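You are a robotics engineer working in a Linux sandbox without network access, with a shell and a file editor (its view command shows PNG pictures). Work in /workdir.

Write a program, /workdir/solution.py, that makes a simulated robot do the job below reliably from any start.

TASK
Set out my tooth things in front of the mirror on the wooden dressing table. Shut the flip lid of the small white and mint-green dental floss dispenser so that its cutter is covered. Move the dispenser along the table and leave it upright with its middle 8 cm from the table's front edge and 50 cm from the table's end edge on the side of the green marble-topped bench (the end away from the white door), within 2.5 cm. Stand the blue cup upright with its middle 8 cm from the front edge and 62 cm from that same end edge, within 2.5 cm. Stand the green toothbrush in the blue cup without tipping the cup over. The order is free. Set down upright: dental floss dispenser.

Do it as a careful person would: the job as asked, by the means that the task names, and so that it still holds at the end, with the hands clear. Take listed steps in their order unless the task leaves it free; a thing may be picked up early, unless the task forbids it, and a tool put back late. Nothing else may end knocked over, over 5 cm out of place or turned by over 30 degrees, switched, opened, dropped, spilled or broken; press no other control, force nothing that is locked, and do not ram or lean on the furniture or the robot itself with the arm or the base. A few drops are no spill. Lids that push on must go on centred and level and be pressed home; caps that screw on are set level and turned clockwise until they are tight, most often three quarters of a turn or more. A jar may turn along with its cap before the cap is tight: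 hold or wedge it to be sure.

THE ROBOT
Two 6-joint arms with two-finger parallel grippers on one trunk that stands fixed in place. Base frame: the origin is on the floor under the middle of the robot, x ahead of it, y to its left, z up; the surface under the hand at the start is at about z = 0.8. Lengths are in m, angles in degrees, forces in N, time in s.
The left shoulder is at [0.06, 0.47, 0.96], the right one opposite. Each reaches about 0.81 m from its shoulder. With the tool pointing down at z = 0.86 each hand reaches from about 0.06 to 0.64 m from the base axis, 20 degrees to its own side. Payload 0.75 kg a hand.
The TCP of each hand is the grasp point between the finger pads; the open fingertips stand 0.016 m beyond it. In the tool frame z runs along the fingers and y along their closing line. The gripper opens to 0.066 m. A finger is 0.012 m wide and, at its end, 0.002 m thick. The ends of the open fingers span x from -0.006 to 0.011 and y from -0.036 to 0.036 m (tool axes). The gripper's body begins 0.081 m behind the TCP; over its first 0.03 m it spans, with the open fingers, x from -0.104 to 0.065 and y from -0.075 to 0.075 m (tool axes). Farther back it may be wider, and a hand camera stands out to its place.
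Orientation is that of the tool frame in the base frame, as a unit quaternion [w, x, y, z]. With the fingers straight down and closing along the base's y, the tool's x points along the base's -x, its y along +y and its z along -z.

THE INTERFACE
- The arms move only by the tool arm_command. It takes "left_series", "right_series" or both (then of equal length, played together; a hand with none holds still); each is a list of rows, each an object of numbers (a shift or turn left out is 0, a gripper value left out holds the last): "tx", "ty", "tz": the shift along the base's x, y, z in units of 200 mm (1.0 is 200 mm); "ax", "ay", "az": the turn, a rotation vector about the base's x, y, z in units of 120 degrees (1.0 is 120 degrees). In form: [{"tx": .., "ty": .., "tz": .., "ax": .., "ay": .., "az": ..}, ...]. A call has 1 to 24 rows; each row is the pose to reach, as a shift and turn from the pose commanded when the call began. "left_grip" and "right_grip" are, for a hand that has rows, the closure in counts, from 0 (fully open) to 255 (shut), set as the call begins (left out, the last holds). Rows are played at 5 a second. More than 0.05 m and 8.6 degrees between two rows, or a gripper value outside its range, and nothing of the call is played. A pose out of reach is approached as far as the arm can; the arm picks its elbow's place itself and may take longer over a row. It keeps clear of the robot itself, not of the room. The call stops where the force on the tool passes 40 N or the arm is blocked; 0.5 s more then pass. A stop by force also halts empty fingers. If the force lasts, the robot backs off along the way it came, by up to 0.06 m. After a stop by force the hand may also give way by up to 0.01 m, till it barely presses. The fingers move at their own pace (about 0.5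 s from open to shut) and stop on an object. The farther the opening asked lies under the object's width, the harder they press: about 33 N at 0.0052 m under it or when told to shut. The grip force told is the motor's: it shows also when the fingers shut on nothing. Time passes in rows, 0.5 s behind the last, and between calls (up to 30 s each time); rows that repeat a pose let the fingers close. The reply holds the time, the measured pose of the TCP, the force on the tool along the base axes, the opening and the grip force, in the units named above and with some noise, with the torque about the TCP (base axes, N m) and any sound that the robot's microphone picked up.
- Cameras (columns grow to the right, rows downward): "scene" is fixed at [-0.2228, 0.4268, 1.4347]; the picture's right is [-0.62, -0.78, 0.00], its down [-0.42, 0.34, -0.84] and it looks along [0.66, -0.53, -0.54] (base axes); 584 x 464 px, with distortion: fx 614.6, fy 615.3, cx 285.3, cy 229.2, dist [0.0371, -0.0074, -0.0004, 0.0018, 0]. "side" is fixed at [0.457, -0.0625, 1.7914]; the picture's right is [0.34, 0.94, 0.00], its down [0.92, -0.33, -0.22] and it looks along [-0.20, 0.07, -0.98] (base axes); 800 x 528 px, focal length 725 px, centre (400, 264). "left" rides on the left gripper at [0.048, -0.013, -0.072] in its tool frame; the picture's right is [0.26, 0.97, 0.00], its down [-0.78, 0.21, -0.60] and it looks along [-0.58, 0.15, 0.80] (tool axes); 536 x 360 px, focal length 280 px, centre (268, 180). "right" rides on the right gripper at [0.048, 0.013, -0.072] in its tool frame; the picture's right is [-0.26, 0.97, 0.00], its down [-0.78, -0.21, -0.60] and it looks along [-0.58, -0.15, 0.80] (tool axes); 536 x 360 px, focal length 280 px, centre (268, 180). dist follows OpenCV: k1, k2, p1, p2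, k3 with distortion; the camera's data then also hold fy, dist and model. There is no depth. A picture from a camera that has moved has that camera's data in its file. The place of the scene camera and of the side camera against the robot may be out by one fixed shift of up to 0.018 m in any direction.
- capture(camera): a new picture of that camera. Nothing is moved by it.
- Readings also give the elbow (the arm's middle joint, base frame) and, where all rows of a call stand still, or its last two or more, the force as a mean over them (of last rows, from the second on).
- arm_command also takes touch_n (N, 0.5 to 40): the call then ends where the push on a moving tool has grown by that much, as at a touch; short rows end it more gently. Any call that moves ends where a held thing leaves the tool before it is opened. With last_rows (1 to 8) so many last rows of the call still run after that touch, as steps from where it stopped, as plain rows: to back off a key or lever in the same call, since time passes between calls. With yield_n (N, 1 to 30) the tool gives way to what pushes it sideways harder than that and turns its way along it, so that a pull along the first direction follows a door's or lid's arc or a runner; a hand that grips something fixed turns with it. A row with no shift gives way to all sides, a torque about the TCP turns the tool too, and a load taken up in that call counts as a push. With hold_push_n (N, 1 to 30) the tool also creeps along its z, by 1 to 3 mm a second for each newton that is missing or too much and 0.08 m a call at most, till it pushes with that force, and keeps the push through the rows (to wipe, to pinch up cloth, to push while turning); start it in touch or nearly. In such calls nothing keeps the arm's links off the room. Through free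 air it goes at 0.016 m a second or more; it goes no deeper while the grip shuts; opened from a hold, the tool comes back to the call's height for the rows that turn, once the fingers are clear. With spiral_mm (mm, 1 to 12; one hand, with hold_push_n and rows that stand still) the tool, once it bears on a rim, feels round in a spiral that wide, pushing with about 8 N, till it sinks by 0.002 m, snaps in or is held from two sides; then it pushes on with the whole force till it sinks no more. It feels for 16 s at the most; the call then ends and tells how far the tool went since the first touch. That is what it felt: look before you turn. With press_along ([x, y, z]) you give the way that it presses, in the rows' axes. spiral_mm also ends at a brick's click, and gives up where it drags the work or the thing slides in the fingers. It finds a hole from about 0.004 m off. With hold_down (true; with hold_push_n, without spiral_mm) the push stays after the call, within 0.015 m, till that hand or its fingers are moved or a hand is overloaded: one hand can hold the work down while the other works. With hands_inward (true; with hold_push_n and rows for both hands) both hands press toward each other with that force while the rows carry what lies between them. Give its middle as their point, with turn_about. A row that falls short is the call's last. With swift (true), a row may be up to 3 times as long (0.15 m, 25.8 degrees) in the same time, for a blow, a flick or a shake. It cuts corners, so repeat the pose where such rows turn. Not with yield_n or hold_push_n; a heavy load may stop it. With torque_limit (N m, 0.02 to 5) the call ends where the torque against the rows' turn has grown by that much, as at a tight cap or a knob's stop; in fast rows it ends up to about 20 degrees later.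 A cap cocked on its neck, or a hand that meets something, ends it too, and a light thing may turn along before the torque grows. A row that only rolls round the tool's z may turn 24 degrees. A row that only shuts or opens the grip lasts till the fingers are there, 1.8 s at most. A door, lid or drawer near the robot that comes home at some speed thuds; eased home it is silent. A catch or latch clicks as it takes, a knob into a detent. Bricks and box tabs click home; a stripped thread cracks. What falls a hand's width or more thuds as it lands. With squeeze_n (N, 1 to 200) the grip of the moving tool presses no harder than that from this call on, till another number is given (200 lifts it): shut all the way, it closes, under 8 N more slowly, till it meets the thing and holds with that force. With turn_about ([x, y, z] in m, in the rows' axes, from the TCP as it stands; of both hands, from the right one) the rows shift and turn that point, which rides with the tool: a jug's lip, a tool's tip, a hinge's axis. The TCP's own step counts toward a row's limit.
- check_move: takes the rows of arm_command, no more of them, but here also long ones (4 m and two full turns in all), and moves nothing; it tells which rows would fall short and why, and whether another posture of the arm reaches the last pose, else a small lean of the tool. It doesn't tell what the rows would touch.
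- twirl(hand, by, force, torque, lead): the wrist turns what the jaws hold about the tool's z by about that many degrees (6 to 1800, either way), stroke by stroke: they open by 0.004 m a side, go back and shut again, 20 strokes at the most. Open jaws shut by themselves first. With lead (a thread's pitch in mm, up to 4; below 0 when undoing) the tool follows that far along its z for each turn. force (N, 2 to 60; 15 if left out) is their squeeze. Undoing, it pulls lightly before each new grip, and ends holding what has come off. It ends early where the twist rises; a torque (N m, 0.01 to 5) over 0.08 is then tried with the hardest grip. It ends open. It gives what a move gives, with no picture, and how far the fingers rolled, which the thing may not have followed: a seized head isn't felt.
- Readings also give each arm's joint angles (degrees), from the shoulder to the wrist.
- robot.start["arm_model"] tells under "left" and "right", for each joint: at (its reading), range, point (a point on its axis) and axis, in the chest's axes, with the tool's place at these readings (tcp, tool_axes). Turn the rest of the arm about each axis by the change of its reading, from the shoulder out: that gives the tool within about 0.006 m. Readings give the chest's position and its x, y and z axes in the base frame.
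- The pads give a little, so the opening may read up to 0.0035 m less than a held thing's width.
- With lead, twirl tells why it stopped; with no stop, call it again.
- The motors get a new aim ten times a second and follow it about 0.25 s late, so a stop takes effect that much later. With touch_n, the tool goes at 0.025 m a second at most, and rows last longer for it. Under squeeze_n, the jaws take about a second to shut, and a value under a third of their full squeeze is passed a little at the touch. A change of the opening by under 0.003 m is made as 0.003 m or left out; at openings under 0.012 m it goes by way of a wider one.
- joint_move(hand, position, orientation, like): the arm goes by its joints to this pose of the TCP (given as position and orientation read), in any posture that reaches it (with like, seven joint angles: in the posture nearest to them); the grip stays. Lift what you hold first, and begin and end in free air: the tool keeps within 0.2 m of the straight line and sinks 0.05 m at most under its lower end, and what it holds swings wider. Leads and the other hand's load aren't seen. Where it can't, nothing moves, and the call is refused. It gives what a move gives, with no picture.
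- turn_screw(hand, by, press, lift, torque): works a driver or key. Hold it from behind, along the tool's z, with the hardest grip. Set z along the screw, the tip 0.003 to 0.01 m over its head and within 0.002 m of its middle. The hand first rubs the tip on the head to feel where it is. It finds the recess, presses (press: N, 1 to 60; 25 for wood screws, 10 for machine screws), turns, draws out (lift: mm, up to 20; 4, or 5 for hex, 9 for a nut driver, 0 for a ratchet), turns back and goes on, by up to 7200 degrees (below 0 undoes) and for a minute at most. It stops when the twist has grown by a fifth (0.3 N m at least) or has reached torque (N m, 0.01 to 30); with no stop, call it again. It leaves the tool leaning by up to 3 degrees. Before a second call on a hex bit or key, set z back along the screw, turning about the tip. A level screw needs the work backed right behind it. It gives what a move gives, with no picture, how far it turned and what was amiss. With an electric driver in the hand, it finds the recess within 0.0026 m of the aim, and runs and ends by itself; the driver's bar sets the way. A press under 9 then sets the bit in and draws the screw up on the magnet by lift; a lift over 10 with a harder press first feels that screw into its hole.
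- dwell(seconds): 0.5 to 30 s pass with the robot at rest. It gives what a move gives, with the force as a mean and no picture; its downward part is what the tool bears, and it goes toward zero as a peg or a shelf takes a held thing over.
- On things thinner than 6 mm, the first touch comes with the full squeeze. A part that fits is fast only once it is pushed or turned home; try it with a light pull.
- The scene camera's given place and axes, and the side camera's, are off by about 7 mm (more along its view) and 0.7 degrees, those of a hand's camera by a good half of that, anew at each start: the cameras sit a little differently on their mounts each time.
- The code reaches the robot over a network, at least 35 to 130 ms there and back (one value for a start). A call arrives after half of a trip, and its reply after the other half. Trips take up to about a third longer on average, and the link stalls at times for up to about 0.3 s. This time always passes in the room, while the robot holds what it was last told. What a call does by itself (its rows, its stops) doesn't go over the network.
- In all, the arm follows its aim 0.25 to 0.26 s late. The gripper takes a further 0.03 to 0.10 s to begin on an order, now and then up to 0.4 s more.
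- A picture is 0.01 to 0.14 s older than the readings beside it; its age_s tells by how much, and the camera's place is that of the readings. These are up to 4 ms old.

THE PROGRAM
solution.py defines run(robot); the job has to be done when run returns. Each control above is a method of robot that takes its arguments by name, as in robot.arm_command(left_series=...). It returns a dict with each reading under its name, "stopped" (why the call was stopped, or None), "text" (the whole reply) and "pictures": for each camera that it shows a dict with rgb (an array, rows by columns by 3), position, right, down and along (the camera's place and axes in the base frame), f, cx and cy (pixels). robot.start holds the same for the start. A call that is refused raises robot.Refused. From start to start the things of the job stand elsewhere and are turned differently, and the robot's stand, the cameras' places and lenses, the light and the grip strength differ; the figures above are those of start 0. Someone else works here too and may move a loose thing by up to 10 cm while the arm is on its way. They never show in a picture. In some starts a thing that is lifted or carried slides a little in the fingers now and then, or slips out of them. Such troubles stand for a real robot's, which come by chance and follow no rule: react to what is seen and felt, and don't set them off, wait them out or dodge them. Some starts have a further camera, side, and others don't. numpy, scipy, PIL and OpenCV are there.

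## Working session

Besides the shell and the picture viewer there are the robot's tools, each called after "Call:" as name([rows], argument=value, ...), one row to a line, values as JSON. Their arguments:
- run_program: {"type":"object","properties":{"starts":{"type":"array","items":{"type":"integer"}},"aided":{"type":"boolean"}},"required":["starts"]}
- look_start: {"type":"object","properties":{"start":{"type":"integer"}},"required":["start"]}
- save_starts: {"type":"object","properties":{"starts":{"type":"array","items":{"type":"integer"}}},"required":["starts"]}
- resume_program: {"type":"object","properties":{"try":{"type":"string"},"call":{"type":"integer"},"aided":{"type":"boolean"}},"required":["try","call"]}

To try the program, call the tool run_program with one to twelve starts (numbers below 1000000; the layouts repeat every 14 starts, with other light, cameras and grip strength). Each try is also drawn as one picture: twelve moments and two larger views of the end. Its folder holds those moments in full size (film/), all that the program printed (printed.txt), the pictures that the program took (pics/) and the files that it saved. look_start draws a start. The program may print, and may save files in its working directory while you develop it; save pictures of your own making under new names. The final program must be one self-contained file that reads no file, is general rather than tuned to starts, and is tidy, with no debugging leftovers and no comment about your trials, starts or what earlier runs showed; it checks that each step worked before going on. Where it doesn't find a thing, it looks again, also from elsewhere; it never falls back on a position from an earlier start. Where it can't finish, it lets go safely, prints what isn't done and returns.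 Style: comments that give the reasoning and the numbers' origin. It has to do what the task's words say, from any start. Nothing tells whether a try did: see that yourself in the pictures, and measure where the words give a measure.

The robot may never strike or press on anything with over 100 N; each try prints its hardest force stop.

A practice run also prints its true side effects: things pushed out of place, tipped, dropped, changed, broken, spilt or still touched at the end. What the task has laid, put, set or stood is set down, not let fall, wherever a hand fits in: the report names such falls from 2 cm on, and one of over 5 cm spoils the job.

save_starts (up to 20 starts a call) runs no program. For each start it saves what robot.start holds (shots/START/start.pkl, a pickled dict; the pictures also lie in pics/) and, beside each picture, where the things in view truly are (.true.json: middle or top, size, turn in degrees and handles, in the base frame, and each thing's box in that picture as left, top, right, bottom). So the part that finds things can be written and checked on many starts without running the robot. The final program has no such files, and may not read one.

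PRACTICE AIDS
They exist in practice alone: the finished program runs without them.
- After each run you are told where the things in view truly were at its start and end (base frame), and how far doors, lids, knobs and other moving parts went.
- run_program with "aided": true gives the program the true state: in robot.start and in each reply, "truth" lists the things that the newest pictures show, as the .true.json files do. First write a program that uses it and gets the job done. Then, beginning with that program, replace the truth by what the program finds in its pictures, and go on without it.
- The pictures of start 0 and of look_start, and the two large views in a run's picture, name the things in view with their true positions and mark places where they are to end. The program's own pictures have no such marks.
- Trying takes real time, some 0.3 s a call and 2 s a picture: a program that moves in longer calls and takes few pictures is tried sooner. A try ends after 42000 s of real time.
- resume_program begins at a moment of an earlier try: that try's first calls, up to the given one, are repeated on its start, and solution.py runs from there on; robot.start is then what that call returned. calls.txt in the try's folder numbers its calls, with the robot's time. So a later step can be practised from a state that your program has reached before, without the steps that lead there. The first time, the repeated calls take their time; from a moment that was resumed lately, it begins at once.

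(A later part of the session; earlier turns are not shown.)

```bash
cd /workdir; cat src/d_view.py src/e_world.py src/f_table.py
```

```text
# ---------------------------------------------------------------- pictures

def sample(image, pixels):
    pixels = np.atleast_2d(pixels).astype(np.float32)
    flat = pixels.reshape(-1, pixels.shape[-2], 2)
    values = cv2.remap(image, flat[..., 0], flat[..., 1], cv2.INTER_LINEAR, borderMode=cv2.BORDER_CONSTANT)
    return values.reshape(pixels.shape[:-1] + image.shape[2:])


def camera_pose(picture):
    pose = shift(*picture['position'])
    axes = np.array([picture['right'], picture['down'], picture['along']]).T
    pose[:3, :3] = Rotation.from_matrix(axes).as_matrix()
    return pose


class View:
    """A picture, with how well each pixel fits each colour of the job."""

    def __init__(self, picture):
        self.rgb, self.focal = picture['rgb'], picture['f']
        self.middle = np.array([picture['cx'], picture['cy']]) - 0.5
        if 'dist' in picture:
            lens = np.array([[self.focal, 0, self.middle[0]], [0, self.focal, self.middle[1]], [0, 0, 1]])
            real = lens.copy()
            real[1, 1] = picture.get('fy', self.focal)
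            self.rgb = cv2.undistort(self.rgb, real, np.array(picture['dist'], float), None, lens)
        self.pose = camera_pose(picture)
        self.seen = np.ones(self.rgb.shape[:2], np.float32)
        self.smooth = cv2.GaussianBlur(self.rgb.astype(np.float32), (0, 0), 0.8)

        # Colour ratios are taken against the wood's own, which cancels the light
        # and the camera's cast. "Pale" runs from wood (0) to white (1), "tint"
        # from there towards green; the bounds come from the things' clusters.
        hue, saturation, value = cv2.split(cv2.cvtColor(self.smooth / 255, cv2.COLOR_RGB2HSV))
        wood = (hue > 15) & (hue < 50) & (saturation > 0.25) & (value > 0.3)
        r, g, b = cv2.split(np.log(self.smooth + 6))
        ratios = np.dstack([r - g, b - g, g])
        usual = np.median(ratios[wood], axis=0) if wood.mean() > 0.02 else np.float32([0.29, -0.41, 4.8])
        red, blue, self.light = cv2.split(ratios - usual)
        pale, tint = (0.79 * blue - 0.61 * red) / 0.46, -0.79 * red - 0.61 * blue
        self.colour = {
            'any': np.clip(np.maximum(pale, abs(tint) / 0.4), 0, 1),
            'white': ramp(pale, 0.3, 0.55) * ramp(abs(tint), 0.13, 0.06) * ramp(self.light, -0.6, -0.2),
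            'blue': ramp(pale, 0.6, 0.9) * ramp(tint, 0.02, 0.07) * ramp(tint, 0.38, 0.28),
            'mint': ramp(pale, 0.6, 0.9) * ramp(tint, 0.04, 0.14) * ramp(tint, 0.55, 0.45) * ramp(self.light, -0.3, 0.1),
            'green': ramp(tint, 0.2, 0.4) * ramp(pale, 1.5, 1.2)}

    def project(self, points):
        local = (points - self.pose[:3, 3]) @ self.pose[:3, :3]
        return self.focal * local[..., :2] / np.maximum(local[..., 2:], 0.004) + self.middle

    def on_level(self, pixel, height):
        ray = self.pose[:3, :3] @ np.r_[(pixel - self.middle) / self.focal, 1]
        return self.pose[:3, 3] + ray * (height - self.pose[2, 3]) / min(ray[2], -1e-3)

    def hide(self, shapes, margin):
        """Mark what these convex shapes cover as unseen."""
        mask = np.zeros(self.seen.shape, np.uint8)
        for points in shapes:
            fill(mask, self.project(points), 1)
        self.seen[cv2.dilate(mask, np.ones((2 * margin + 1,) * 2, np.uint8)) > 0] = 0

    def steps(self, inside, pixels, normals, reach):
        """How far along each normal the map "inside" falls off, and whether it does."""
        t = np.arange(-reach - 3, reach + 3.1, 0.5)
        lines = pixels[:, None] + normals[:, None] * t[:, None]
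        fall = cv2.filter2D(sample(inside, lines), -1, np.r_[np.ones(6), 0, -np.ones(6)][None] / 6)
        free = cv2.blur(sample(self.seen, lines), (13, 1)) > 0.99
        row, best = np.arange(len(pixels)), (free * fall * (1 - 0.3 * abs(t) / reach))[:, 6:-6].argmax(1) + 6
        found = (fall[row, best] > 0.3) & (best > 6) & (best < len(t) - 7) & free[row, best - 1] & free[row, best + 1]
        # The colour maps saturate, so the exact place is taken from the picture's own gradient.
        weight = (np.gradient(sample(self.smooth, lines), axis=1) ** 2).sum(2)
        weight = weight * np.exp(-((t - t[best, None]) / 2) ** 2) + 1e-9
        return (weight * t).sum(1) / weight.sum(1), found

    def outline(self, shapes):
        """Points on the outer outline of convex shapes, as blends of their
        corners (two indices and a share), with the outward normals."""
        hulls, found, first = [], [], 0
        for points in shapes:
            u = self.project(points)
            hull = cv2.convexHull(u.astype(np.float32), returnPoints=False)[:, 0]
            edges = u[np.roll(hull, -1)] - u[hull]
            lengths = norm(edges, axis=1) + 1e-9
            normals = edges[:, ::-1] * (1, -1) / lengths[:, None]
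            ends, count = np.cumsum(lengths), int(np.clip(lengths.sum() / 3, 16, 110))
            along = (np.arange(count) + 0.5) * ends[-1] / count
            k = np.searchsorted(ends, along)
            share = (1 - (ends[k] - along) / lengths[k])[:, None]
            found.append([first + hull[k], first + np.roll(hull, -1)[k], share, normals[k], u[hull[k]] + share * edges[k]])
            hulls.append((normals, (normals * u[hull]).sum(1)))
            first += len(points)
        for i, entry in enumerate(found):
            outside = np.ones(len(entry[0]), bool)
            for normals, limits in hulls[:i] + hulls[i + 1:]:
                outside &= ((entry[4] + 2 * entry[3]) @ normals.T - limits).max(1) > 0
            found[i] = [column[outside] for column in entry]
        return [np.concatenate(column) for column in zip(*found)]

    def match(self, shapes, colours, reach):
        """Slide a drawing of the shapes over the picture. Returns the best
        score (1: right colours inside and wood all round) and its shift in pixels."""
        pixels = [self.project(points) for points in shapes]
        low = np.floor(np.vstack(pixels).min(0)).astype(int) - 6
        size = np.ceil(np.vstack(pixels).max(0)).astype(int) + 7 - low
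        if size.max() > 700:
            return -1.0, np.zeros(2)
        labels = np.zeros(size[::-1], np.uint8)
        for i in np.argsort([-norm(points.mean(0) - self.pose[:3, 3]) for points in shapes]):
            fill(labels, pixels[i] - low, int(i) + 1)
        near, far = (cv2.dilate(labels, np.ones((n, n), np.uint8)) > 0 for n in (3, 11))

        def mean_under(mask, colour):
            move = np.float32([[1, 0, reach - low[0]], [0, 1, reach - low[1]]])
            window = cv2.warpAffine((2 * self.colour[colour] - 1) * self.seen, move, tuple((size + 2 * reach).tolist()))
            return cv2.matchTemplate(window, np.float32(mask / max(mask.sum(), 1)), cv2.TM_CCORR)

        weights = np.sqrt([(labels == i + 1).sum() for i in range(len(shapes))])
        score = sum(w * mean_under(labels == i + 1, colours[i]) for i, w in enumerate(weights / weights.sum()))
        _, best, _, at = cv2.minMaxLoc((score - mean_under(far & ~near, 'any')) / 2)
        return best, np.array(at) - reach


def fill(image, pixels, value):
    hull = cv2.convexHull(np.round(np.clip(pixels, -9e3, 9e3) * 8).astype(np.int32))
    cv2.fillConvexPoly(image, hull, value, shift=3)


def refine(misses, x, mean, covariance, active, scale, noise):
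    """One robust least-squares step under a Gaussian prior; misses(x) is in pixels."""
    miss = misses(x)
    slopes = np.zeros((len(miss), len(x)))
    for i in active:
        slopes[:, i] = (misses(x + 1e-6 * (np.arange(len(x)) == i)) - miss) * 1e6
    prior, step = inv(covariance), np.zeros(len(x))
    for _ in range(6):
        weight = 1 / (1 + ((miss + slopes @ step) / scale) ** 2) / noise ** 2
        information = prior + slopes.T @ (slopes * weight[:, None])
        step = -np.linalg.solve(information, slopes.T @ (weight * miss) + prior @ (x - mean))
    return x + step, inv(information), miss + slopes @ step


def fit_outline(view, model, x, mean, covariance, active, reaches=(9, 6, 4, 3, 3)):
    """Fit the outline of model(x), a list of convex shapes, to the picture.
    Returns x, its covariance, and the shares of the outline in view and matched."""
    for reach in reaches:
        a, b, share, normals, pixels = view.outline(model(x))
        offsets, found = view.steps(view.colour['any'], pixels, normals, reach)
        targets = (pixels * normals).sum(1) + offsets

        def misses(x):
            u = view.project(np.vstack(model(x)))
            return (((u[a] * (1 - share) + u[b] * share) * normals).sum(1) - targets)[found]

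        # Neighbouring points err together, so each counts as if it were 3 px off.
        x, spread, miss = refine(misses, x, mean, covariance, active, max(reach / 4, 0.7), 3.0)
    in_view = (sample(view.seen, pixels + 4 * normals) * sample(view.seen, pixels - 4 * normals) > 0.99).sum()
    return x, spread, in_view / len(pixels), (abs(miss) < 1.5).sum() / max(in_view, 1)


def true_mount(picture, mount, gap):
    """Where a hand camera really sits in the tool frame, told by the fingers' edges in its picture."""
    view = View(picture)
    dark = np.clip(1.6 - 1.3 * np.exp(view.light), 0, 1)
    share = np.linspace(0.1, 0.9, 16)[:, None, None]
    corners = both_fingers(FINGER_EDGES, gap)
    points = np.vstack([(c[:-1] * (1 - share) + c[1:] * share).reshape(-1, 3) for c in corners])
    along = np.vstack([np.tile(-side * np.diff(c, axis=0), (16, 1)) for side, c in zip((-1, 1), corners)])

    def project(x, points):
        view.pose = mount @ nudge(x)
        return view.project(points)

    x, covariance = np.zeros(6), np.diag([0.004] * 3 + [rad(0.4)] * 3) ** 2    # the stated mounting errors
    for reach in (30, 16, 8, 4, 3):
        pixels = project(x, points)
        normals = (project(x, points + 0.01 * along) - pixels)[:, ::-1] * (1, -1)
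        normals /= norm(normals, axis=1)[:, None]
        offsets, found = view.steps(dark, pixels, normals, reach)
        x, _, miss = refine(lambda x: (((project(x, points) - pixels) * normals).sum(1) - offsets)[found],
                            x, np.zeros(6), covariance, range(6), max(reach / 5, 0.5), 1.0)
    return mount @ nudge(x), (abs(miss) < 1).sum() / len(points)


# ---------------------------------------------------------------- what is known

class World:
    """A Kalman filter over the arms' joint offsets and the things' places.

    Seeing the same things from several postures tells the offsets. Each sighting
    is first fitted as a new thing, and merged with the known one only if the two
    agree, so that a thing that was moved is simply found at its new place.
    """

    SLOT = {'left': np.arange(0, 6), 'right': np.arange(6, 12), 'shake': np.arange(12, 18),
            'sighting': np.arange(18, 22), 'cup': np.arange(22, 26), 'dispenser': np.arange(26, 30),
            'brush': np.arange(30, 34)}
    OFFSETS = rad([1.2, 1.2, 1.2, 2.5, 2.5, 1.5])       # give the 2 to 6 degrees stated for the tool
    SHAKE = [0.001] * 3 + [rad(0.25)] * 3               # what the offsets leave unexplained in a picture
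    UNKNOWN = [0.1, 0.1, 1.0, 0.5]
    KEY_COLOUR = {'cup': ('blue', 0.05, 0.02), 'dispenser': ('mint', 0.04, 0.006), 'brush': ('green', 0.005, 0.008)}

    def __init__(self, link, arms):
        self.link, self.arms = link, arms
        self.x, self.covariance = np.zeros(34), np.eye(34)
        self.rest, self.views, self.mounts = {}, [], {}
        for arm in arms:
            self.reset(arm.name, 0, self.OFFSETS)
            picture = link.reading['pictures'][arm.name]
            told = inv(arm.read_pose()) @ camera_pose(picture)
            self.mounts[arm] = told, true_mount(picture, told, arm.gap)[0]

    def reset(self, slot, mean, spread):
        i = self.SLOT[slot]
        self.x[i] = mean
        self.covariance[i] = self.covariance[:, i] = 0
        self.covariance[i, i] = np.square(spread)

    def place(self, name):
        return self.x[self.SLOT[name]].copy()

    def pose(self, name):
        return resting(name, self.place(name), self.rest[name])

    def camera(self, view, x, shake=True):
        tool = view.arm.forward(view.joints + x[self.SLOT[view.arm.name]])
        return tool @ nudge(x[self.SLOT['shake']] * shake) @ self.mounts[view.arm][1]

    def take(self, arm, picture=None):
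        picture = picture or self.link.call('capture', camera=arm.name)['pictures'][arm.name]
        view = View(picture)
        told, mount = self.mounts[arm]
        view.arm, view.joints = arm, arm.inverse(view.pose @ inv(told))
        view.pose = mount
        view.hide(both_fingers(FINGER, arm.gap) + both_fingers(KNUCKLE, arm.gap), 2)
        self.reset('shake', 0, self.SHAKE)
        view.pose = self.camera(view, self.x)
        return view

    def guesses(self, view, name):
        """Places at which the thing would explain a patch of its colour, best first."""
        colour, height, least = self.KEY_COLOUR[name]
        patches = np.uint8(view.colour[colour] * view.seen > 0.6)
        _, _, stats, middles = cv2.connectedComponentsWithStats(cv2.morphologyEx(patches, cv2.MORPH_OPEN, np.ones((2, 2))))
        yaws = {'cup': [0.0], 'dispenser': rad(np.arange(0, 360, 20)), 'brush': rad(np.arange(0, 360, 5))}[name]
        bends = rad([110, 55, 0]) if name == 'dispenser' else [0.0]
        found = []
        for i in 1 + np.argsort(-stats[1:, cv2.CC_STAT_AREA])[:4]:
            spot = view.on_level(middles[i], TABLE + height)
            scale = view.focal / norm(spot - view.pose[:3, 3])
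            if stats[i, cv2.CC_STAT_AREA] < (least * scale) ** 2 or not (0.2 < spot[0] < 0.62 and abs(spot[1]) < 0.42):
                continue
            for yaw, bend in zip(*grid(yaws, bends)):
                place = np.r_[spot[:2], yaw, bend]
                score, place = self.slide(view, name, place, spot[2], int(scale * (0.06 if name == 'brush' else 0.03)))
                found.append((score, place))
        found.sort(key=lambda entry: -entry[0])
        return [self.slide(view, name, place, TABLE + height, 8) for _, place in found[:4]]

    def slide(self, view, name, place, level, reach):
        shapes = clouds(name, resting(name, place), place[3])
        score, by = view.match(shapes, [colour for _, colour in parts(name)], reach)
        spot = view.on_level(view.project(np.r_[place[:2], level]) + by, level)
        return score, np.r_[spot[:2], place[2:]]

    def sight(self, view, name):
        """Look for a thing in a picture and take in what it shows. Returns whether it was seen."""
        new, slot = self.SLOT['sighting'], self.SLOT[name]
        active = np.r_[self.SLOT[view.arm.name], self.SLOT['shake'], new]
        view.pose = self.camera(view, self.x)

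        def model(x):
            back = view.pose @ inv(self.camera(view, x))
            return clouds(name, back @ resting(name, x[new]), x[new][3])

        def attempt(place):
            self.reset('sighting', place, self.UNKNOWN)
            x, covariance, in_view, matched = fit_outline(view, model, self.x, self.x, self.covariance, active)
            score = view.match(model(x), [colour for _, colour in parts(name)], 0)[0]
            good = in_view > 0.45 and matched > 0.6 and score > 0.55 * in_view
            return good, score + matched, x, covariance, (in_view, matched, score)

        fits = [attempt(self.place(name))] if name in self.rest else []
        if not (fits and fits[0][0] and fits[0][4][1] > 0.85):
            fits += [attempt(place) for score, place in self.guesses(view, name) if score > 0.25]
        good, _, x, covariance, info = max(fits, key=lambda fit: fit[:2], default=[False] * 5)
        self.info = info
        if not good:
            return False
        compare = np.zeros((4, len(x)))
        compare[range(4), new], compare[range(4), slot] = 1, -1
        change = compare @ x
        change[2] = (change[2] + np.pi) % (2 * np.pi) - np.pi
        doubt = compare @ covariance @ compare.T + np.diag([0.0003, 0.0003, rad(0.3), rad(1)]) ** 2
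        self.chi = change @ inv(doubt) @ change
        if name in self.rest and self.chi < 25:
            gain = covariance @ compare.T @ inv(doubt)
            x, covariance = x - gain @ change, covariance - gain @ compare @ covariance
        else:
            order = np.arange(len(x))
            order[slot], order[new] = new, slot
            x, covariance = x[order], covariance[np.ix_(order, order)]
        self.x, self.covariance, self.rest[name] = x, (covariance + covariance.T) / 2, 'upright'
        for arm in self.arms:
            arm.offsets = x[self.SLOT[arm.name]]
        return True


# ---------------------------------------------------------------- the table

def find_edge(views, axis, outward, across, along):
    """The table's edge: of the lines square to this axis, the one with the top's
    wood on its inner side and a change all along it. The robot stands square to the table."""
    score = np.zeros(len(across))
    for view in views:
        sides = []
        for offset in (-0.004, 0.004):
            points = np.full((len(across), len(along), 3), TABLE)
            points[..., axis], points[..., 1 - axis] = across[:, None] + outward * offset, along
            pixels = view.project(points)
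            sides.append([sample(image, pixels) for image in (view.seen, view.colour['any'], view.light)])
        (seen_in, other_in, light_in), (seen_out, other_out, light_out) = sides
        change = np.minimum(abs(light_in - light_out) + abs(other_in - other_out), 0.5) - 0.15
        wood = (other_in < 0.6) & (light_in > -0.45)
        score += (np.where(wood, change, -0.15) * (seen_in * seen_out > 0.99)).sum(1)
    return across[score.argmax()], score.max()


def find_clutter(views, front, end):
    """Points on whatever else stands on the table.

    Wherever a picture shows bare wood, the line of sight was free. What no
    picture has cleared in this way counts as taken, from the top upwards.
    """
    xs, ys = np.arange(front + 0.015, front + 0.36, 0.01), np.arange(-0.5, end - 0.01, 0.01)
    zs = TABLE + np.arange(0.006, 0.1, 0.012)
    cells = np.stack(grid(xs, ys, zs), -1).reshape(len(xs) * len(ys), len(zs), 3)
    free = np.zeros(cells.shape[:2], bool)
    for view in views:
        bare = cv2.erode(np.uint8((view.colour['any'] < 0.55) & (view.light > -0.8)), np.ones((3, 3), np.uint8))
        free |= sample(np.maximum(bare, view.known) * view.seen, view.project(cells)) > 0.99
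    taken = np.logical_and.accumulate(~free, axis=1).reshape(len(xs), len(ys), len(zs))
    return cells.reshape(taken.shape + (3,))[taken & ~binary_erosion(taken)]
```

```bash
cd /workdir; cat dev/hook.py dev/e6.py dev/e3.py; cat tools/t9.py tools/cmap.py tools/mont.py
```

```text
import pickle,time,os,sys
np.set_printoptions(precision=2,suppress=True,linewidth=220,floatmode='fixed',sign=' ')
NAMES={'cup':'rinse cup','dispenser':'dental floss box','brush':'toothbrush','lid':'dental floss box lid'}
LOG=[];TRUTH={};OUT=open('dev.txt','w') if 'solution' in globals().get('__file__','solution') else sys.stdout
def say(*a): print(*a,file=OUT,flush=True)
_call=Link.call
def _logged(self,control,**kw):
    if not LOG: LOG.append(('start',{},self.robot.start));TRUTH.update({t['name']:t for t in self.robot.start.get('truth',[]) or []})
    o=_call(self,control,**kw);LOG.append((control,kw,o));TRUTH.update({t['name']:t for t in o.get('truth',[]) or []});return o
Link.call=_logged
def tr(n):
    t=TRUTH.get(NAMES[n],{});return {k:t[k] for k in('centre','yaw','tilt','now') if k in t}
def save(): pickle.dump(LOG,open('log.pkl','wb'))
def aim(W,arm,target,heading,tilt,roll,dist):
    P=leaning(rad(heading),rad(tilt),rad(roll));d=np.array([-.3,0,.954])
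    P[:3,3]=target-P[:3,:3]@(W.mounts[arm][1][:3,3]+d*dist);return P
def run(robot):
    link=Link(robot);arms=L,R=Arm(link,'left'),Arm(link,'right');W=World(link,arms)
    try:
        park={a:shift(.25,.42*a.side,1.1)@leaning(0,0) for a in arms}
        def go(a,P):
            q=a.inverse(P);say(a.name,P[:3,3],np.degrees(q),np.degrees(a.leeway(q)));a.play([q])
        go(R,park[R])
        for a in arms:
            for y,h,t,r,d in((0,55,5,0,.3),(.03,20,30,40,.28),(-.02,100,25,-80,.28),(-.08,55,35,100,.3),(.06,70,20,-150,.3),(.18,30,0,0,.3)):
                go(a,aim(W,a,np.array([.38,y*a.side-.03,.81]),-h*a.side,t,r*a.side,d));link.call('capture',camera=a.name)
            if a is L:
                for x,y,h,t,r in((.38,.4,0,0,0),(.36,.6,40,0,0),(.38,.6,0,15,-60)):
                    go(a,aim(W,a,np.array([x,y,.8]),h,t,r,.34));link.call('capture',camera=a.name)
            go(a,park[a])
        if abs(TRUTH['rinse cup']['centre'][1]+.079)>.002: return
        for t,r in((45,0),(55,0),(50,90),(45,160)):
            P=shift(.33,-.1,.97)@leaning(rad(90),rad(t),rad(r));Q=shift(.33,.1,.97)@leaning(rad(-90),rad(t))
            R.play([R.inverse(P)]);L.play([L.inverse(Q)]);R.line(P);L.line(Q)
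            o=robot.check_move(right_series=[dict(ty=.01*k/.2) for k in range(1,22)]);say(t,r,o['text'][:500])
    finally: save()
def aim(W,arm,target,heading,tilt,roll,dist):
    P=leaning(rad(heading),rad(tilt),rad(roll));d=np.array([-.3,0,.954])
    P[:3,3]=target-P[:3,:3]@(W.mounts[arm][1][:3,3]+d*dist);return P
def jgo(arm,P):
    q=arm.inverse(P)
    if arm.leeway(q)<0: say('BAD',arm.name,np.degrees(q))
    return arm.play([q])
def look(W,arm,names=('cup','dispenser','brush')):
    v=W.take(arm);s=[n for n in names if W.sight(v,n)];say(arm.name,'saw',s,W.place('dispenser')*[1000,1000,57.3,57.3],tr('dispenser'),tr('lid').get('now'));return v
def survey(W,arms):
    L,R=arms;park={a:shift(.25,.42*a.side,1.08)@leaning(0,0) for a in arms}
    jgo(R,park[R])
    for a in arms:
        for h,t,r,d in((55,5,0,.3),(20,30,40,.27),(95,25,-70,.27),(55,35,100,.28),(55,25,-20,.24)):
            P=aim(W,a,np.array([.38,-.03,.82]),-h*a.side,t,r*a.side,d)
            if a.leeway(a.inverse(P))<0: say('skip',h,t,r);continue
            jgo(a,P);say('err',between(a.pose,P)[0]*1000);look(W,a)
        jgo(a,park[a])
    say(np.degrees(W.x[:12]));return park
def run(robot):
    link=Link(robot);arms=L,R=Arm(link,'left'),Arm(link,'right');W=World(link,arms)
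    try:
        park=survey(W,arms)
        a=R;B=W.pose('dispenser');H=B@HINGE
        # tool pointing down, closing along the hinge; tips behind the lid
        best=None
        for tilt in (0,15,-15,30,-30):
            for roll in(0,np.pi):
                G=H@leaning(np.pi/2,rad(tilt),roll);lee=a.leeway(a.inverse(G@shift(z=-.05)))
                if best is None or lee>best[0]: best=lee,tilt,roll
        say(best);_,tilt,roll=best
        def tip(y,z): return H@shift(0,y,z)@leaning(np.pi/2,rad(tilt),roll)@shift(-.003,0,-.016)
        jgo(a,tip(.03,.09));look(W,a);a.line(tip(.03,.05));look(W,a,['dispenser']);H=W.pose('dispenser')@HINGE
        a.jaws(0.0)
        def to(y,z,**k):
            n=len(LOG);s=a.line(tip(y,z),**k);t=(inv(H)@a.pose@shift(.003,0,.016))[:3,3]
            link.call('capture',camera='side')
            say('to',y,z,'at',t*1000,'calls',len(LOG)-n-1,s,a.read('ft_force'),tr('lid').get('now'),tr('dispenser'),LOG[-2][2]['text'].split('\n')[-1][-80:] if 'sound' in LOG[-2][2]['text'] else '')
        to(.03,.03);to(.03,.008)
        for y,z in((.024,.008),(.02,.009),(.016,.011),(.012,.013),(.008,.015),(.004,.016),(0,.016),(-.004,.016),(-.008,.015),(-.011,.013),(-.011,.010),(-.011,.007)): to(y,z,tries=3)
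        to(-.011,.05)
    finally: save()
import sys,pickle,time,glob
exec(''.join(open(f).read() for f in sorted(glob.glob('src/[a-f]_*.py'))))
sys.path.insert(0,'tools');from mont import mont
np.set_printoptions(precision=3,suppress=True,linewidth=220,floatmode='fixed',sign=' ')
NAMES={'cup':'rinse cup','dispenser':'dental floss box','brush':'toothbrush'}
class R: pass
ims=[]
for run in sys.argv[1:]:
    L=pickle.load(open(f'runs/{run}/log.pkl','rb'));r=R();r.start=L[0][2];T={t['name']:t for t in r.start['truth']}
    link=Link(r);arms={h:Arm(link,h) for h in('left','right')};W=World(link,list(arms.values()));V=[]
    for n,kw,o in [('capture',{'camera':h},r.start) for h in arms]+L[1:]:
        link.reading.update(o);T.update({t['name']:t for t in o.get('truth') or []})
        if n=='capture' and kw['camera'] in arms:
            t=time.time();a=arms[kw['camera']];v=W.take(a,o['pictures'][a.name]);s=a.name[0];m=np.zeros(v.seen.shape,np.uint8)
            for name in NAMES:
                W.chi=0;ok=W.sight(v,name);t_=T[NAMES[name]];p=W.place(name)
                if ok:
                    s+=f' | {name[0]} chi {W.chi:.0f} e {(p[0]-t_["centre"][0])*1000:.0f} {(p[1]-t_["centre"][1])*1000:.0f}'+(f' {(np.degrees(p[2])-t_["yaw"]+180)%360-180:.0f} {np.degrees(p[3]):.0f}' if name!='cup' else '')
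                    v.pose=W.camera(v,W.x)
                    for c in clouds(name,W.pose(name),p[3]): fill(m,v.project(c),1)
                elif W.info and W.info[0]>.45: s+=f' | {name[0]} NO {np.array(W.info)}'
            v.known=cv2.dilate(m,np.ones((13,13),np.uint8));V.append(v)
            print(s,'%.1fs'%(time.time()-t))
    for v in V: v.pose=W.camera(v,W.x,False)
    f=find_edge(V,0,-1,np.arange(.15,.5,.002),np.arange(-.4,.5,.01));e=find_edge(V,1,1,np.arange(.35,.9,.002),f[0]+np.arange(.02,.4,.005))
    top=T['dressing table']['top'];print(f,e,top[0]-.092,top[1]+.72)
    C=find_clutter(V,f[0],e[0]);print(len(C));im=np.zeros((130,50),np.uint8)
    for p in C[np.argsort(C[:,2])]: im[int(round((.7-p[1])*100)),int(round((p[0]-.22)*100))]=50+(p[2]-.8)*2000
    ims.append(cv2.resize(cv2.applyColorMap(im,cv2.COLORMAP_JET),None,fx=7,fy=7,interpolation=0))
mont(ims,'view/a.png',4)
import sys,glob,json
exec(''.join(open(f).read() for f in sorted(glob.glob('src/[a-d]_*.py'))))
sys.path.insert(0,'tools');from mont import mont
ims=[]
for f in sys.argv[1:]:
    im=cv2.imread(f);v=View(dict(rgb=im[:,:,::-1],f=280,cx=0,cy=0,position=[0,0,0],right=[1,0,0],down=[0,1,0],along=[0,0,1]));c=v.colour
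    ims+=[im,np.uint8(np.dstack([c['any']]*3)*255),np.uint8(np.dstack([c['blue'],np.maximum(c['green'],c['mint']*.6),c['white']])*255)]
mont(ims,'view/a.png',3)
import sys,cv2,numpy as np
def mont(files,out,cols,w=None,label=True):
    ims=[]
    for f in files:
        im=cv2.imread(f) if isinstance(f,str) else f
        if im is None: continue
        if w: im=cv2.resize(im,(w,int(im.shape[0]*w/im.shape[1])),interpolation=cv2.INTER_AREA if w<im.shape[1] else cv2.INTER_CUBIC)
        if label and isinstance(f,str): cv2.putText(im,f[-34:],(3,12),0,0.42,(0,255,255),1)
        ims.append(im)
    H=max(i.shape[0] for i in ims);W=max(i.shape[1] for i in ims)
    rows=(len(ims)+cols-1)//cols
    o=np.zeros((rows*H,cols*W,3),np.uint8)
    for k,i in enumerate(ims):
        r,c=divmod(k,cols);o[r*H:r*H+i.shape[0],c*W:c*W+i.shape[1]]=i
    cv2.imwrite(out,o)
if __name__=='__main__':
    mont(sys.argv[4:],sys.argv[1],int(sys.argv[2]),int(sys.argv[3]))
```

View /workdir/start0/pics/000_scene.png

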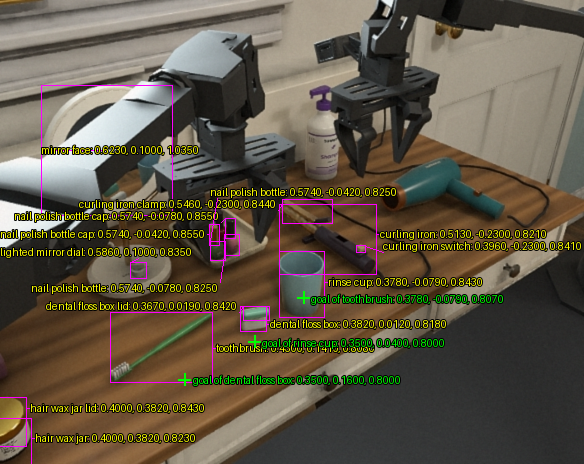

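```bash
cd /workdir; python3 tools/cmap.py runs/009_start21/pics/03{0,4}_right.png runs/009_start38/pics/0{31,40}_right.png; ls runs/009_start21/pics | head -40; cat start0/pics/000_side.true.json 2>/dev/null | head -5; cat shots/0/pics/000_side.true.json | head -60
```

```text
000_left.json
000_left.png
000_right.json
000_right.png
000_scene.json
000_scene.png
000_side.json
000_side.png
003_left.json
003_left.png
006_left.json
006_left.png
008_left.json
008_left.png
012_left.json
012_left.png
016_left.json
016_left.png
019_left.json
019_left.png
021_left.json
021_left.png
023_left.json
023_left.png
026_left.json
026_left.png
030_right.json
030_right.png
032_right.json
032_right.png
034_right.json
034_right.png
038_right.json
038_right.png
042_right.json
042_right.png
045_right.json
045_right.png
{"time_s": 0.0, "things": [{"name": "dental floss box lid", "centre": [0.367, 0.019, 0.842], "handles": [[0.364, 0.02, 0.85]], "moves": "turns", "axis": [-0.41, -0.91, 0.0], "pivot": [0.375, 0.015, 0.836], "now": 110.0, "shut_open": [0.0, 130.0], "box": [416, 324, 447, 338]}, {"name": "dental floss box", "centre": [0.382, 0.012, 0.818], "size": [0.04, 0.016, 0.036], "yaw": 66.0, "tilt": 0, "foot_top_z": [0.8, 0.836], "box": [414, 338, 445, 353]}, {"name": "dressing table", "top": [0.362, -0.06, 0.8], "size": [0.5, 0.16], "yaw": -90.0}, {"name": "rinse cup", "centre": [0.378, -0.079, 0.843], "size": [0.07, 0.068, 0.085], "yaw": -162.0, "tilt": 0, "foot_top_z": [0.8, 0.885], "box": [333, 333, 390, 390]}, {"name": "toothbrush", "centre": [0.43, 0.141, 0.808], "size": [0.186, 0.011, 0.016], "yaw": 100.0, "tilt": 0, "foot_top_z": [0.8, 0.816], "box": [472, 312, 591, 384]}, {"name": "curling iron switch", "centre": [0.396, -0.23, 0.841], "handles": [[0.396, -0.23, 0.842]], "moves": "slides",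 "axis": [1.0, 0.0, 0.0], "now": 0.0, "shut_open": [0.0, 0.022], "box": [251, 412, 262, 423]}, {"name": "mirror face", "centre": [0.623, 0.1, 1.035], "handles": [[0.622, 0.1, 1.135]], "moves": "turns", "axis": [0.0, 1.0, 0.0], "pivot": [0.622, 0.1, 1.035], "now": 0.0, "shut_open": [0.0, 40.0], "box": [525, 478, 712, 528]}, {"name": "hair wax jar lid", "centre": [0.4, 0.382, 0.843], "size": [0.064, 0.064, 0.013], "yaw": -91.0, "tilt": 0, "foot_top_z": [0.836, 0.849], "box": [669, 238, 721, 287]}, {"name": "curling iron", "centre": [0.513, -0.23, 0.821], "size": [0.283, 0.056, 0.042], "yaw": 0.0, "tilt": 0, "foot_top_z": [0.8, 0.842], "box": [244, 396, 311, 528]}, {"name": "hair wax jar", "centre": [0.4, 0.382, 0.823], "size": [0.062, 0.062, 0.046], "yaw": -91.0, "tilt": 0, "foot_top_z": [0.8, 0.846], "box": [662, 248, 699, 291]}, {"name": "nail polish bottle cap", "centre": [0.574, -0.078, 0.855], "size": [0.016, 0.016, 0.034], "yaw": -85.0, "tilt": 0, "foot_top_z": [0.838, 0.872], "box": [409, 506, 422, 523]}, {"name": "nail polish bottle cap", "centre": [0.574, -0.042, 0.855], "size": [0.016, 0.016, 0.034], "yaw": -82.0, "tilt": 0, "foot_top_z": [0.838, 0.872], "box": [436, 496, 450, 512]}, {"name": "lighted mirror dial", "centre": [0.586, 0.1, 0.835], "handles": [[0.586, 0.1, 0.84]], "moves": "turns", "axis": [0.0, 0.0, -1.0], "pivot": [0.586, 0.1, 0.826], "now": 0.0, "shut_open": [0.0, 120.0], "box": [540, 463, 562, 483]}, {"name": "curling iron clamp", "centre": [0.546, -0.23, 0.844], "handles": [[0.482, -0.23, 0.864]], "moves": "turns", "axis": [0.0, -1.0, 0.0], "pivot": [0.51, -0.23, 0.838], "now": -0.0, "shut_open": [0.0, 25.0], "box": [269, 478, 297, 528]}, {"name": "nail polish bottle", "centre": [0.574, -0.078, 0.825], "size": [0.027, 0.027, 0.042], "yaw": -85.0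, "tilt": 0, "foot_top_z": [0.804, 0.846], "box": [404, 499, 425, 522]}, {"name": "nail polish bottle", "centre": [0.574, -0.042, 0.825], "size": [0.027, 0.027, 0.042], "yaw": -82.0, "tilt": 0, "foot_top_z": [0.804, 0.846], "box": [428, 487, 454, 515]}]}
```

View /workdir/view/a.png

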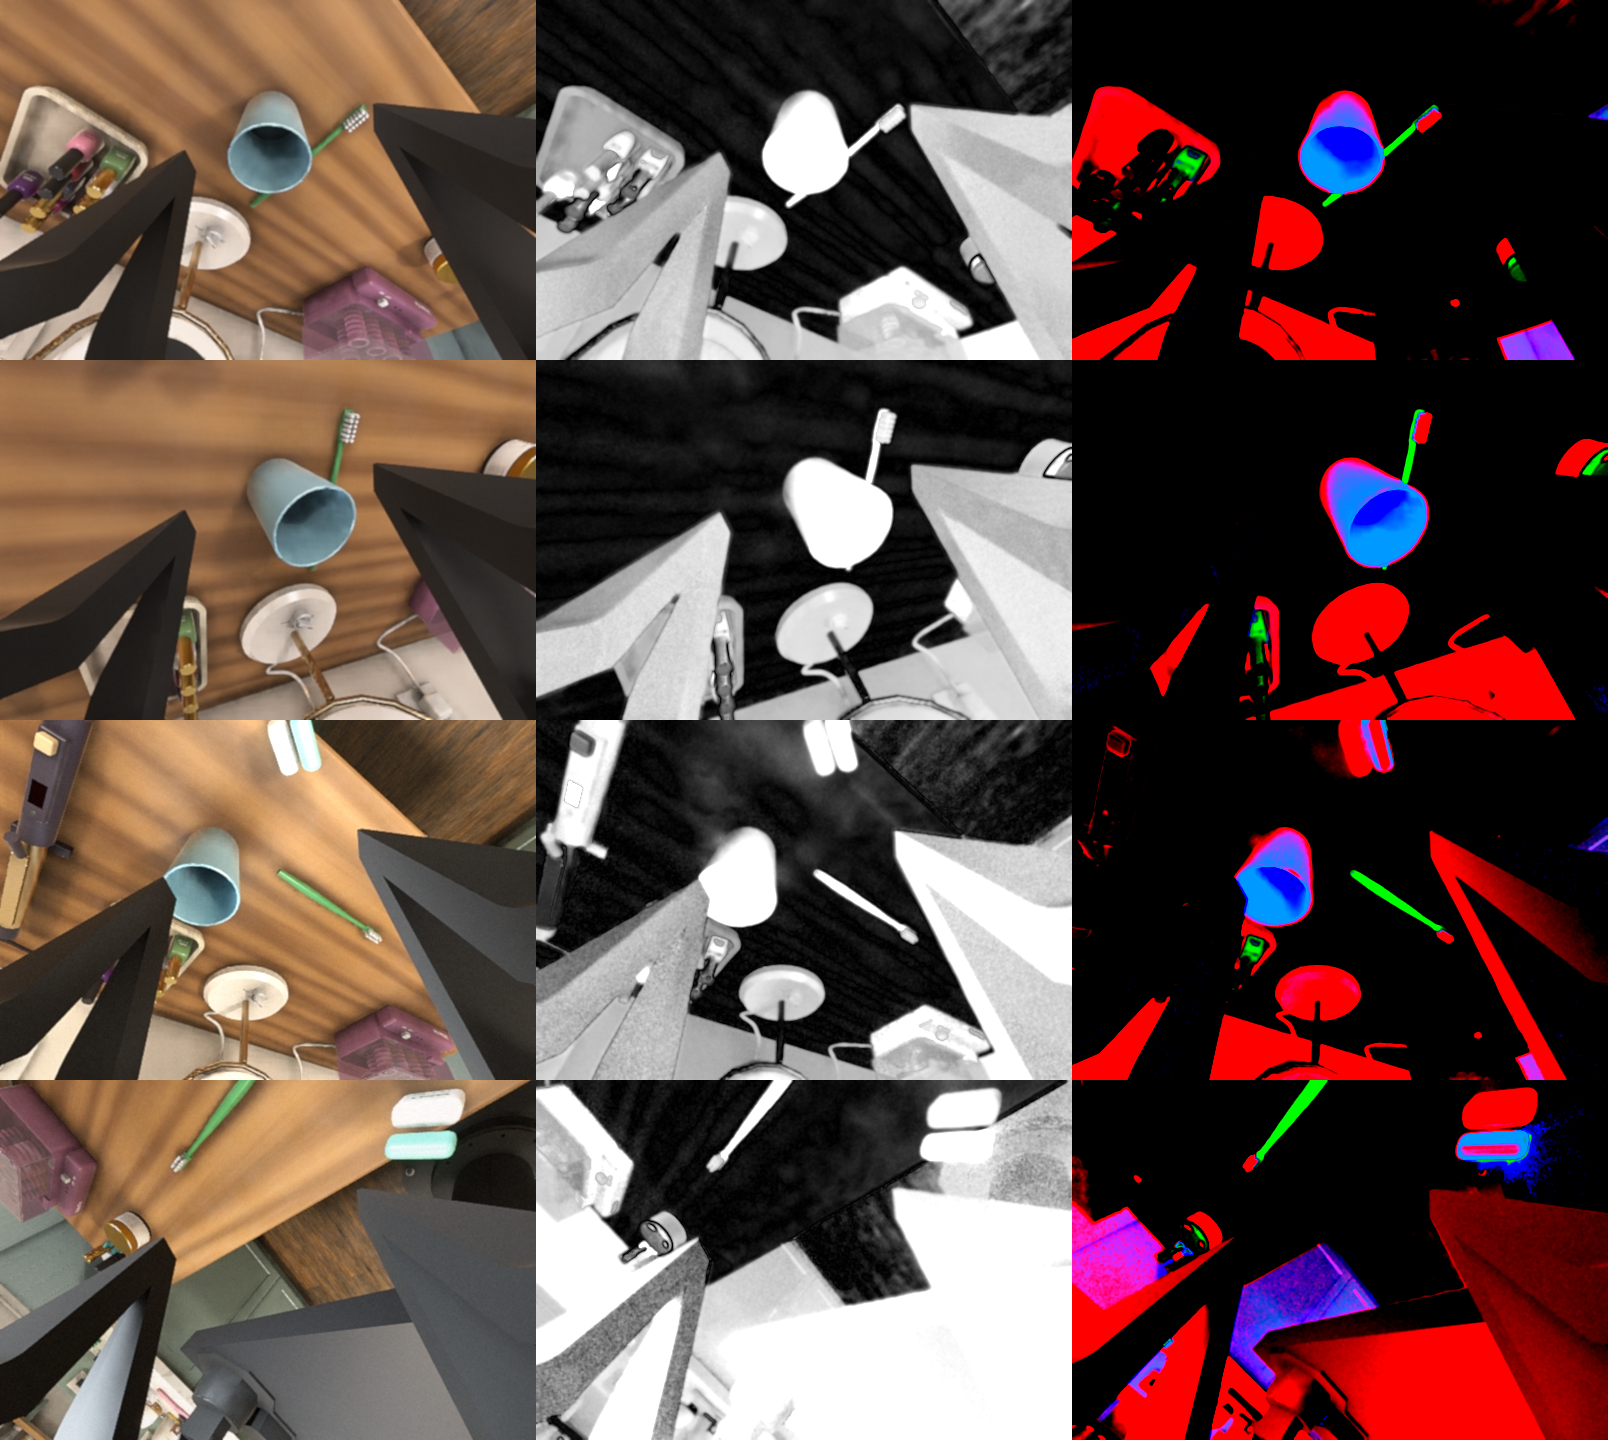

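```bash
cd /workdir; python3 - <<'E'
import json,glob,numpy as np
for s in range(14):
    T={}
    for f in glob.glob(f'shots/{s}/pics/*.true.json'):
        for t in json.load(open(f))['things']: T[t['name']]=t
    top=T['dressing table']['top'];f,e=top[0]-.092,top[1]+.72
    g=lambda n:'%6.3f %6.3f %5.0f'%(T[n]['centre'][0]-f,T[n]['centre'][1]-e+.5,T[n]['yaw']) if n in T else ' '*19
    print(s,'%.2f %.2f'%(f,e),'| d',g('dental floss box'),'| c',g('rinse cup'),'| b',g('toothbrush'),'| iron',g('curling iron'),'| jar',g('hair wax jar'),T.get('dental floss box lid',{}).get('now'))
E
cat runs/005_start0/dev.txt | tail -20; cat runs/005_start0/calls.txt | tail -5
```

```text
0 0.27 0.66 | d  0.112 -0.148    66 | c  0.108 -0.239  -162 | b  0.160 -0.019   100 | iron  0.243 -0.390     0 | jar  0.130  0.222   -91 110.0
1 0.27 0.56 | d  0.112 -0.260    93 | c  0.138 -0.152  -164 | b  0.165  0.027   -80 | iron  0.243 -0.390     0 | jar  0.130  0.222   -91 110.0
2 0.27 0.66 | d  0.090 -0.159   149 | c  0.138 -0.251   111 | b  0.173 -0.046    92 | iron  0.243 -0.390     0 | jar  0.130  0.222   -91 110.0
3 0.27 0.61 | d  0.069 -0.147  -106 | c  0.064 -0.260    16 | b  0.129 -0.046    -3 | iron  0.243 -0.390     0 | jar                     110.0
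4 0.27 0.61 | d  0.130 -0.137   105 | c  0.046 -0.185   -58 | b  0.164  0.028  -101 | iron  0.243 -0.390     0 | jar  0.130  0.222   -91 110.0
5 0.27 0.61 | d  0.087 -0.215  -124 | c  0.170 -0.258  -110 | b  0.168  0.027   -85 | iron  0.243 -0.390     0 | jar                     110.0
6 0.27 0.56 | d  0.082 -0.113   159 | c  0.178 -0.264  -125 | b  0.166  0.001    96 | iron  0.243 -0.390     0 | jar                     110.0
7 0.27 0.56 | d  0.017 -0.224   -56 | c  0.152 -0.104    -1 | b  0.171 -0.040  -180 | iron  0.243 -0.390     0 | jar                     110.0
8 0.27 0.56 | d  0.114 -0.120   131 | c  0.127 -0.240    27 | b  0.181  0.011    91 | iron  0.243 -0.390     0 | jar  0.130  0.222   -91 110.0
9 0.27 0.66 | d  0.110 -0.265  -154 | c  0.161 -0.126   -23 | b  0.171 -0.040  -180 | iron  0.243 -0.390     0 | jar                     110.0
10 0.32 0.66 | d  0.024 -0.242    58 | c  0.154 -0.238     0 | b  0.133 -0.072    89 | iron  0.243 -0.390     0 | jar  0.130  0.222   -91 110.0
11 0.27 0.56 | d  0.047 -0.130    93 | c  0.161 -0.249     5 | b  0.166  0.023  -112 | iron  0.243 -0.390     0 | jar                     110.0
12 0.27 0.61 | d  0.033 -0.201   136 | c  0.156 -0.250     1 | b  0.111 -0.052  -170 | iron  0.243 -0.390     0 | jar                     110.0
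13 0.27 0.56 | d  0.043 -0.186    95 | c  0.120 -0.172  -177 | b  0.168  0.038  -111 | iron  0.243 -0.390     0 | jar                     110.0
166 180.0 s arm_command
167 180.0 s capture
168 183.2 s arm_command
169 183.2 s capture
170 183.3 s capturecat: runs/005_start0/dev.txt: No such file or directory
```

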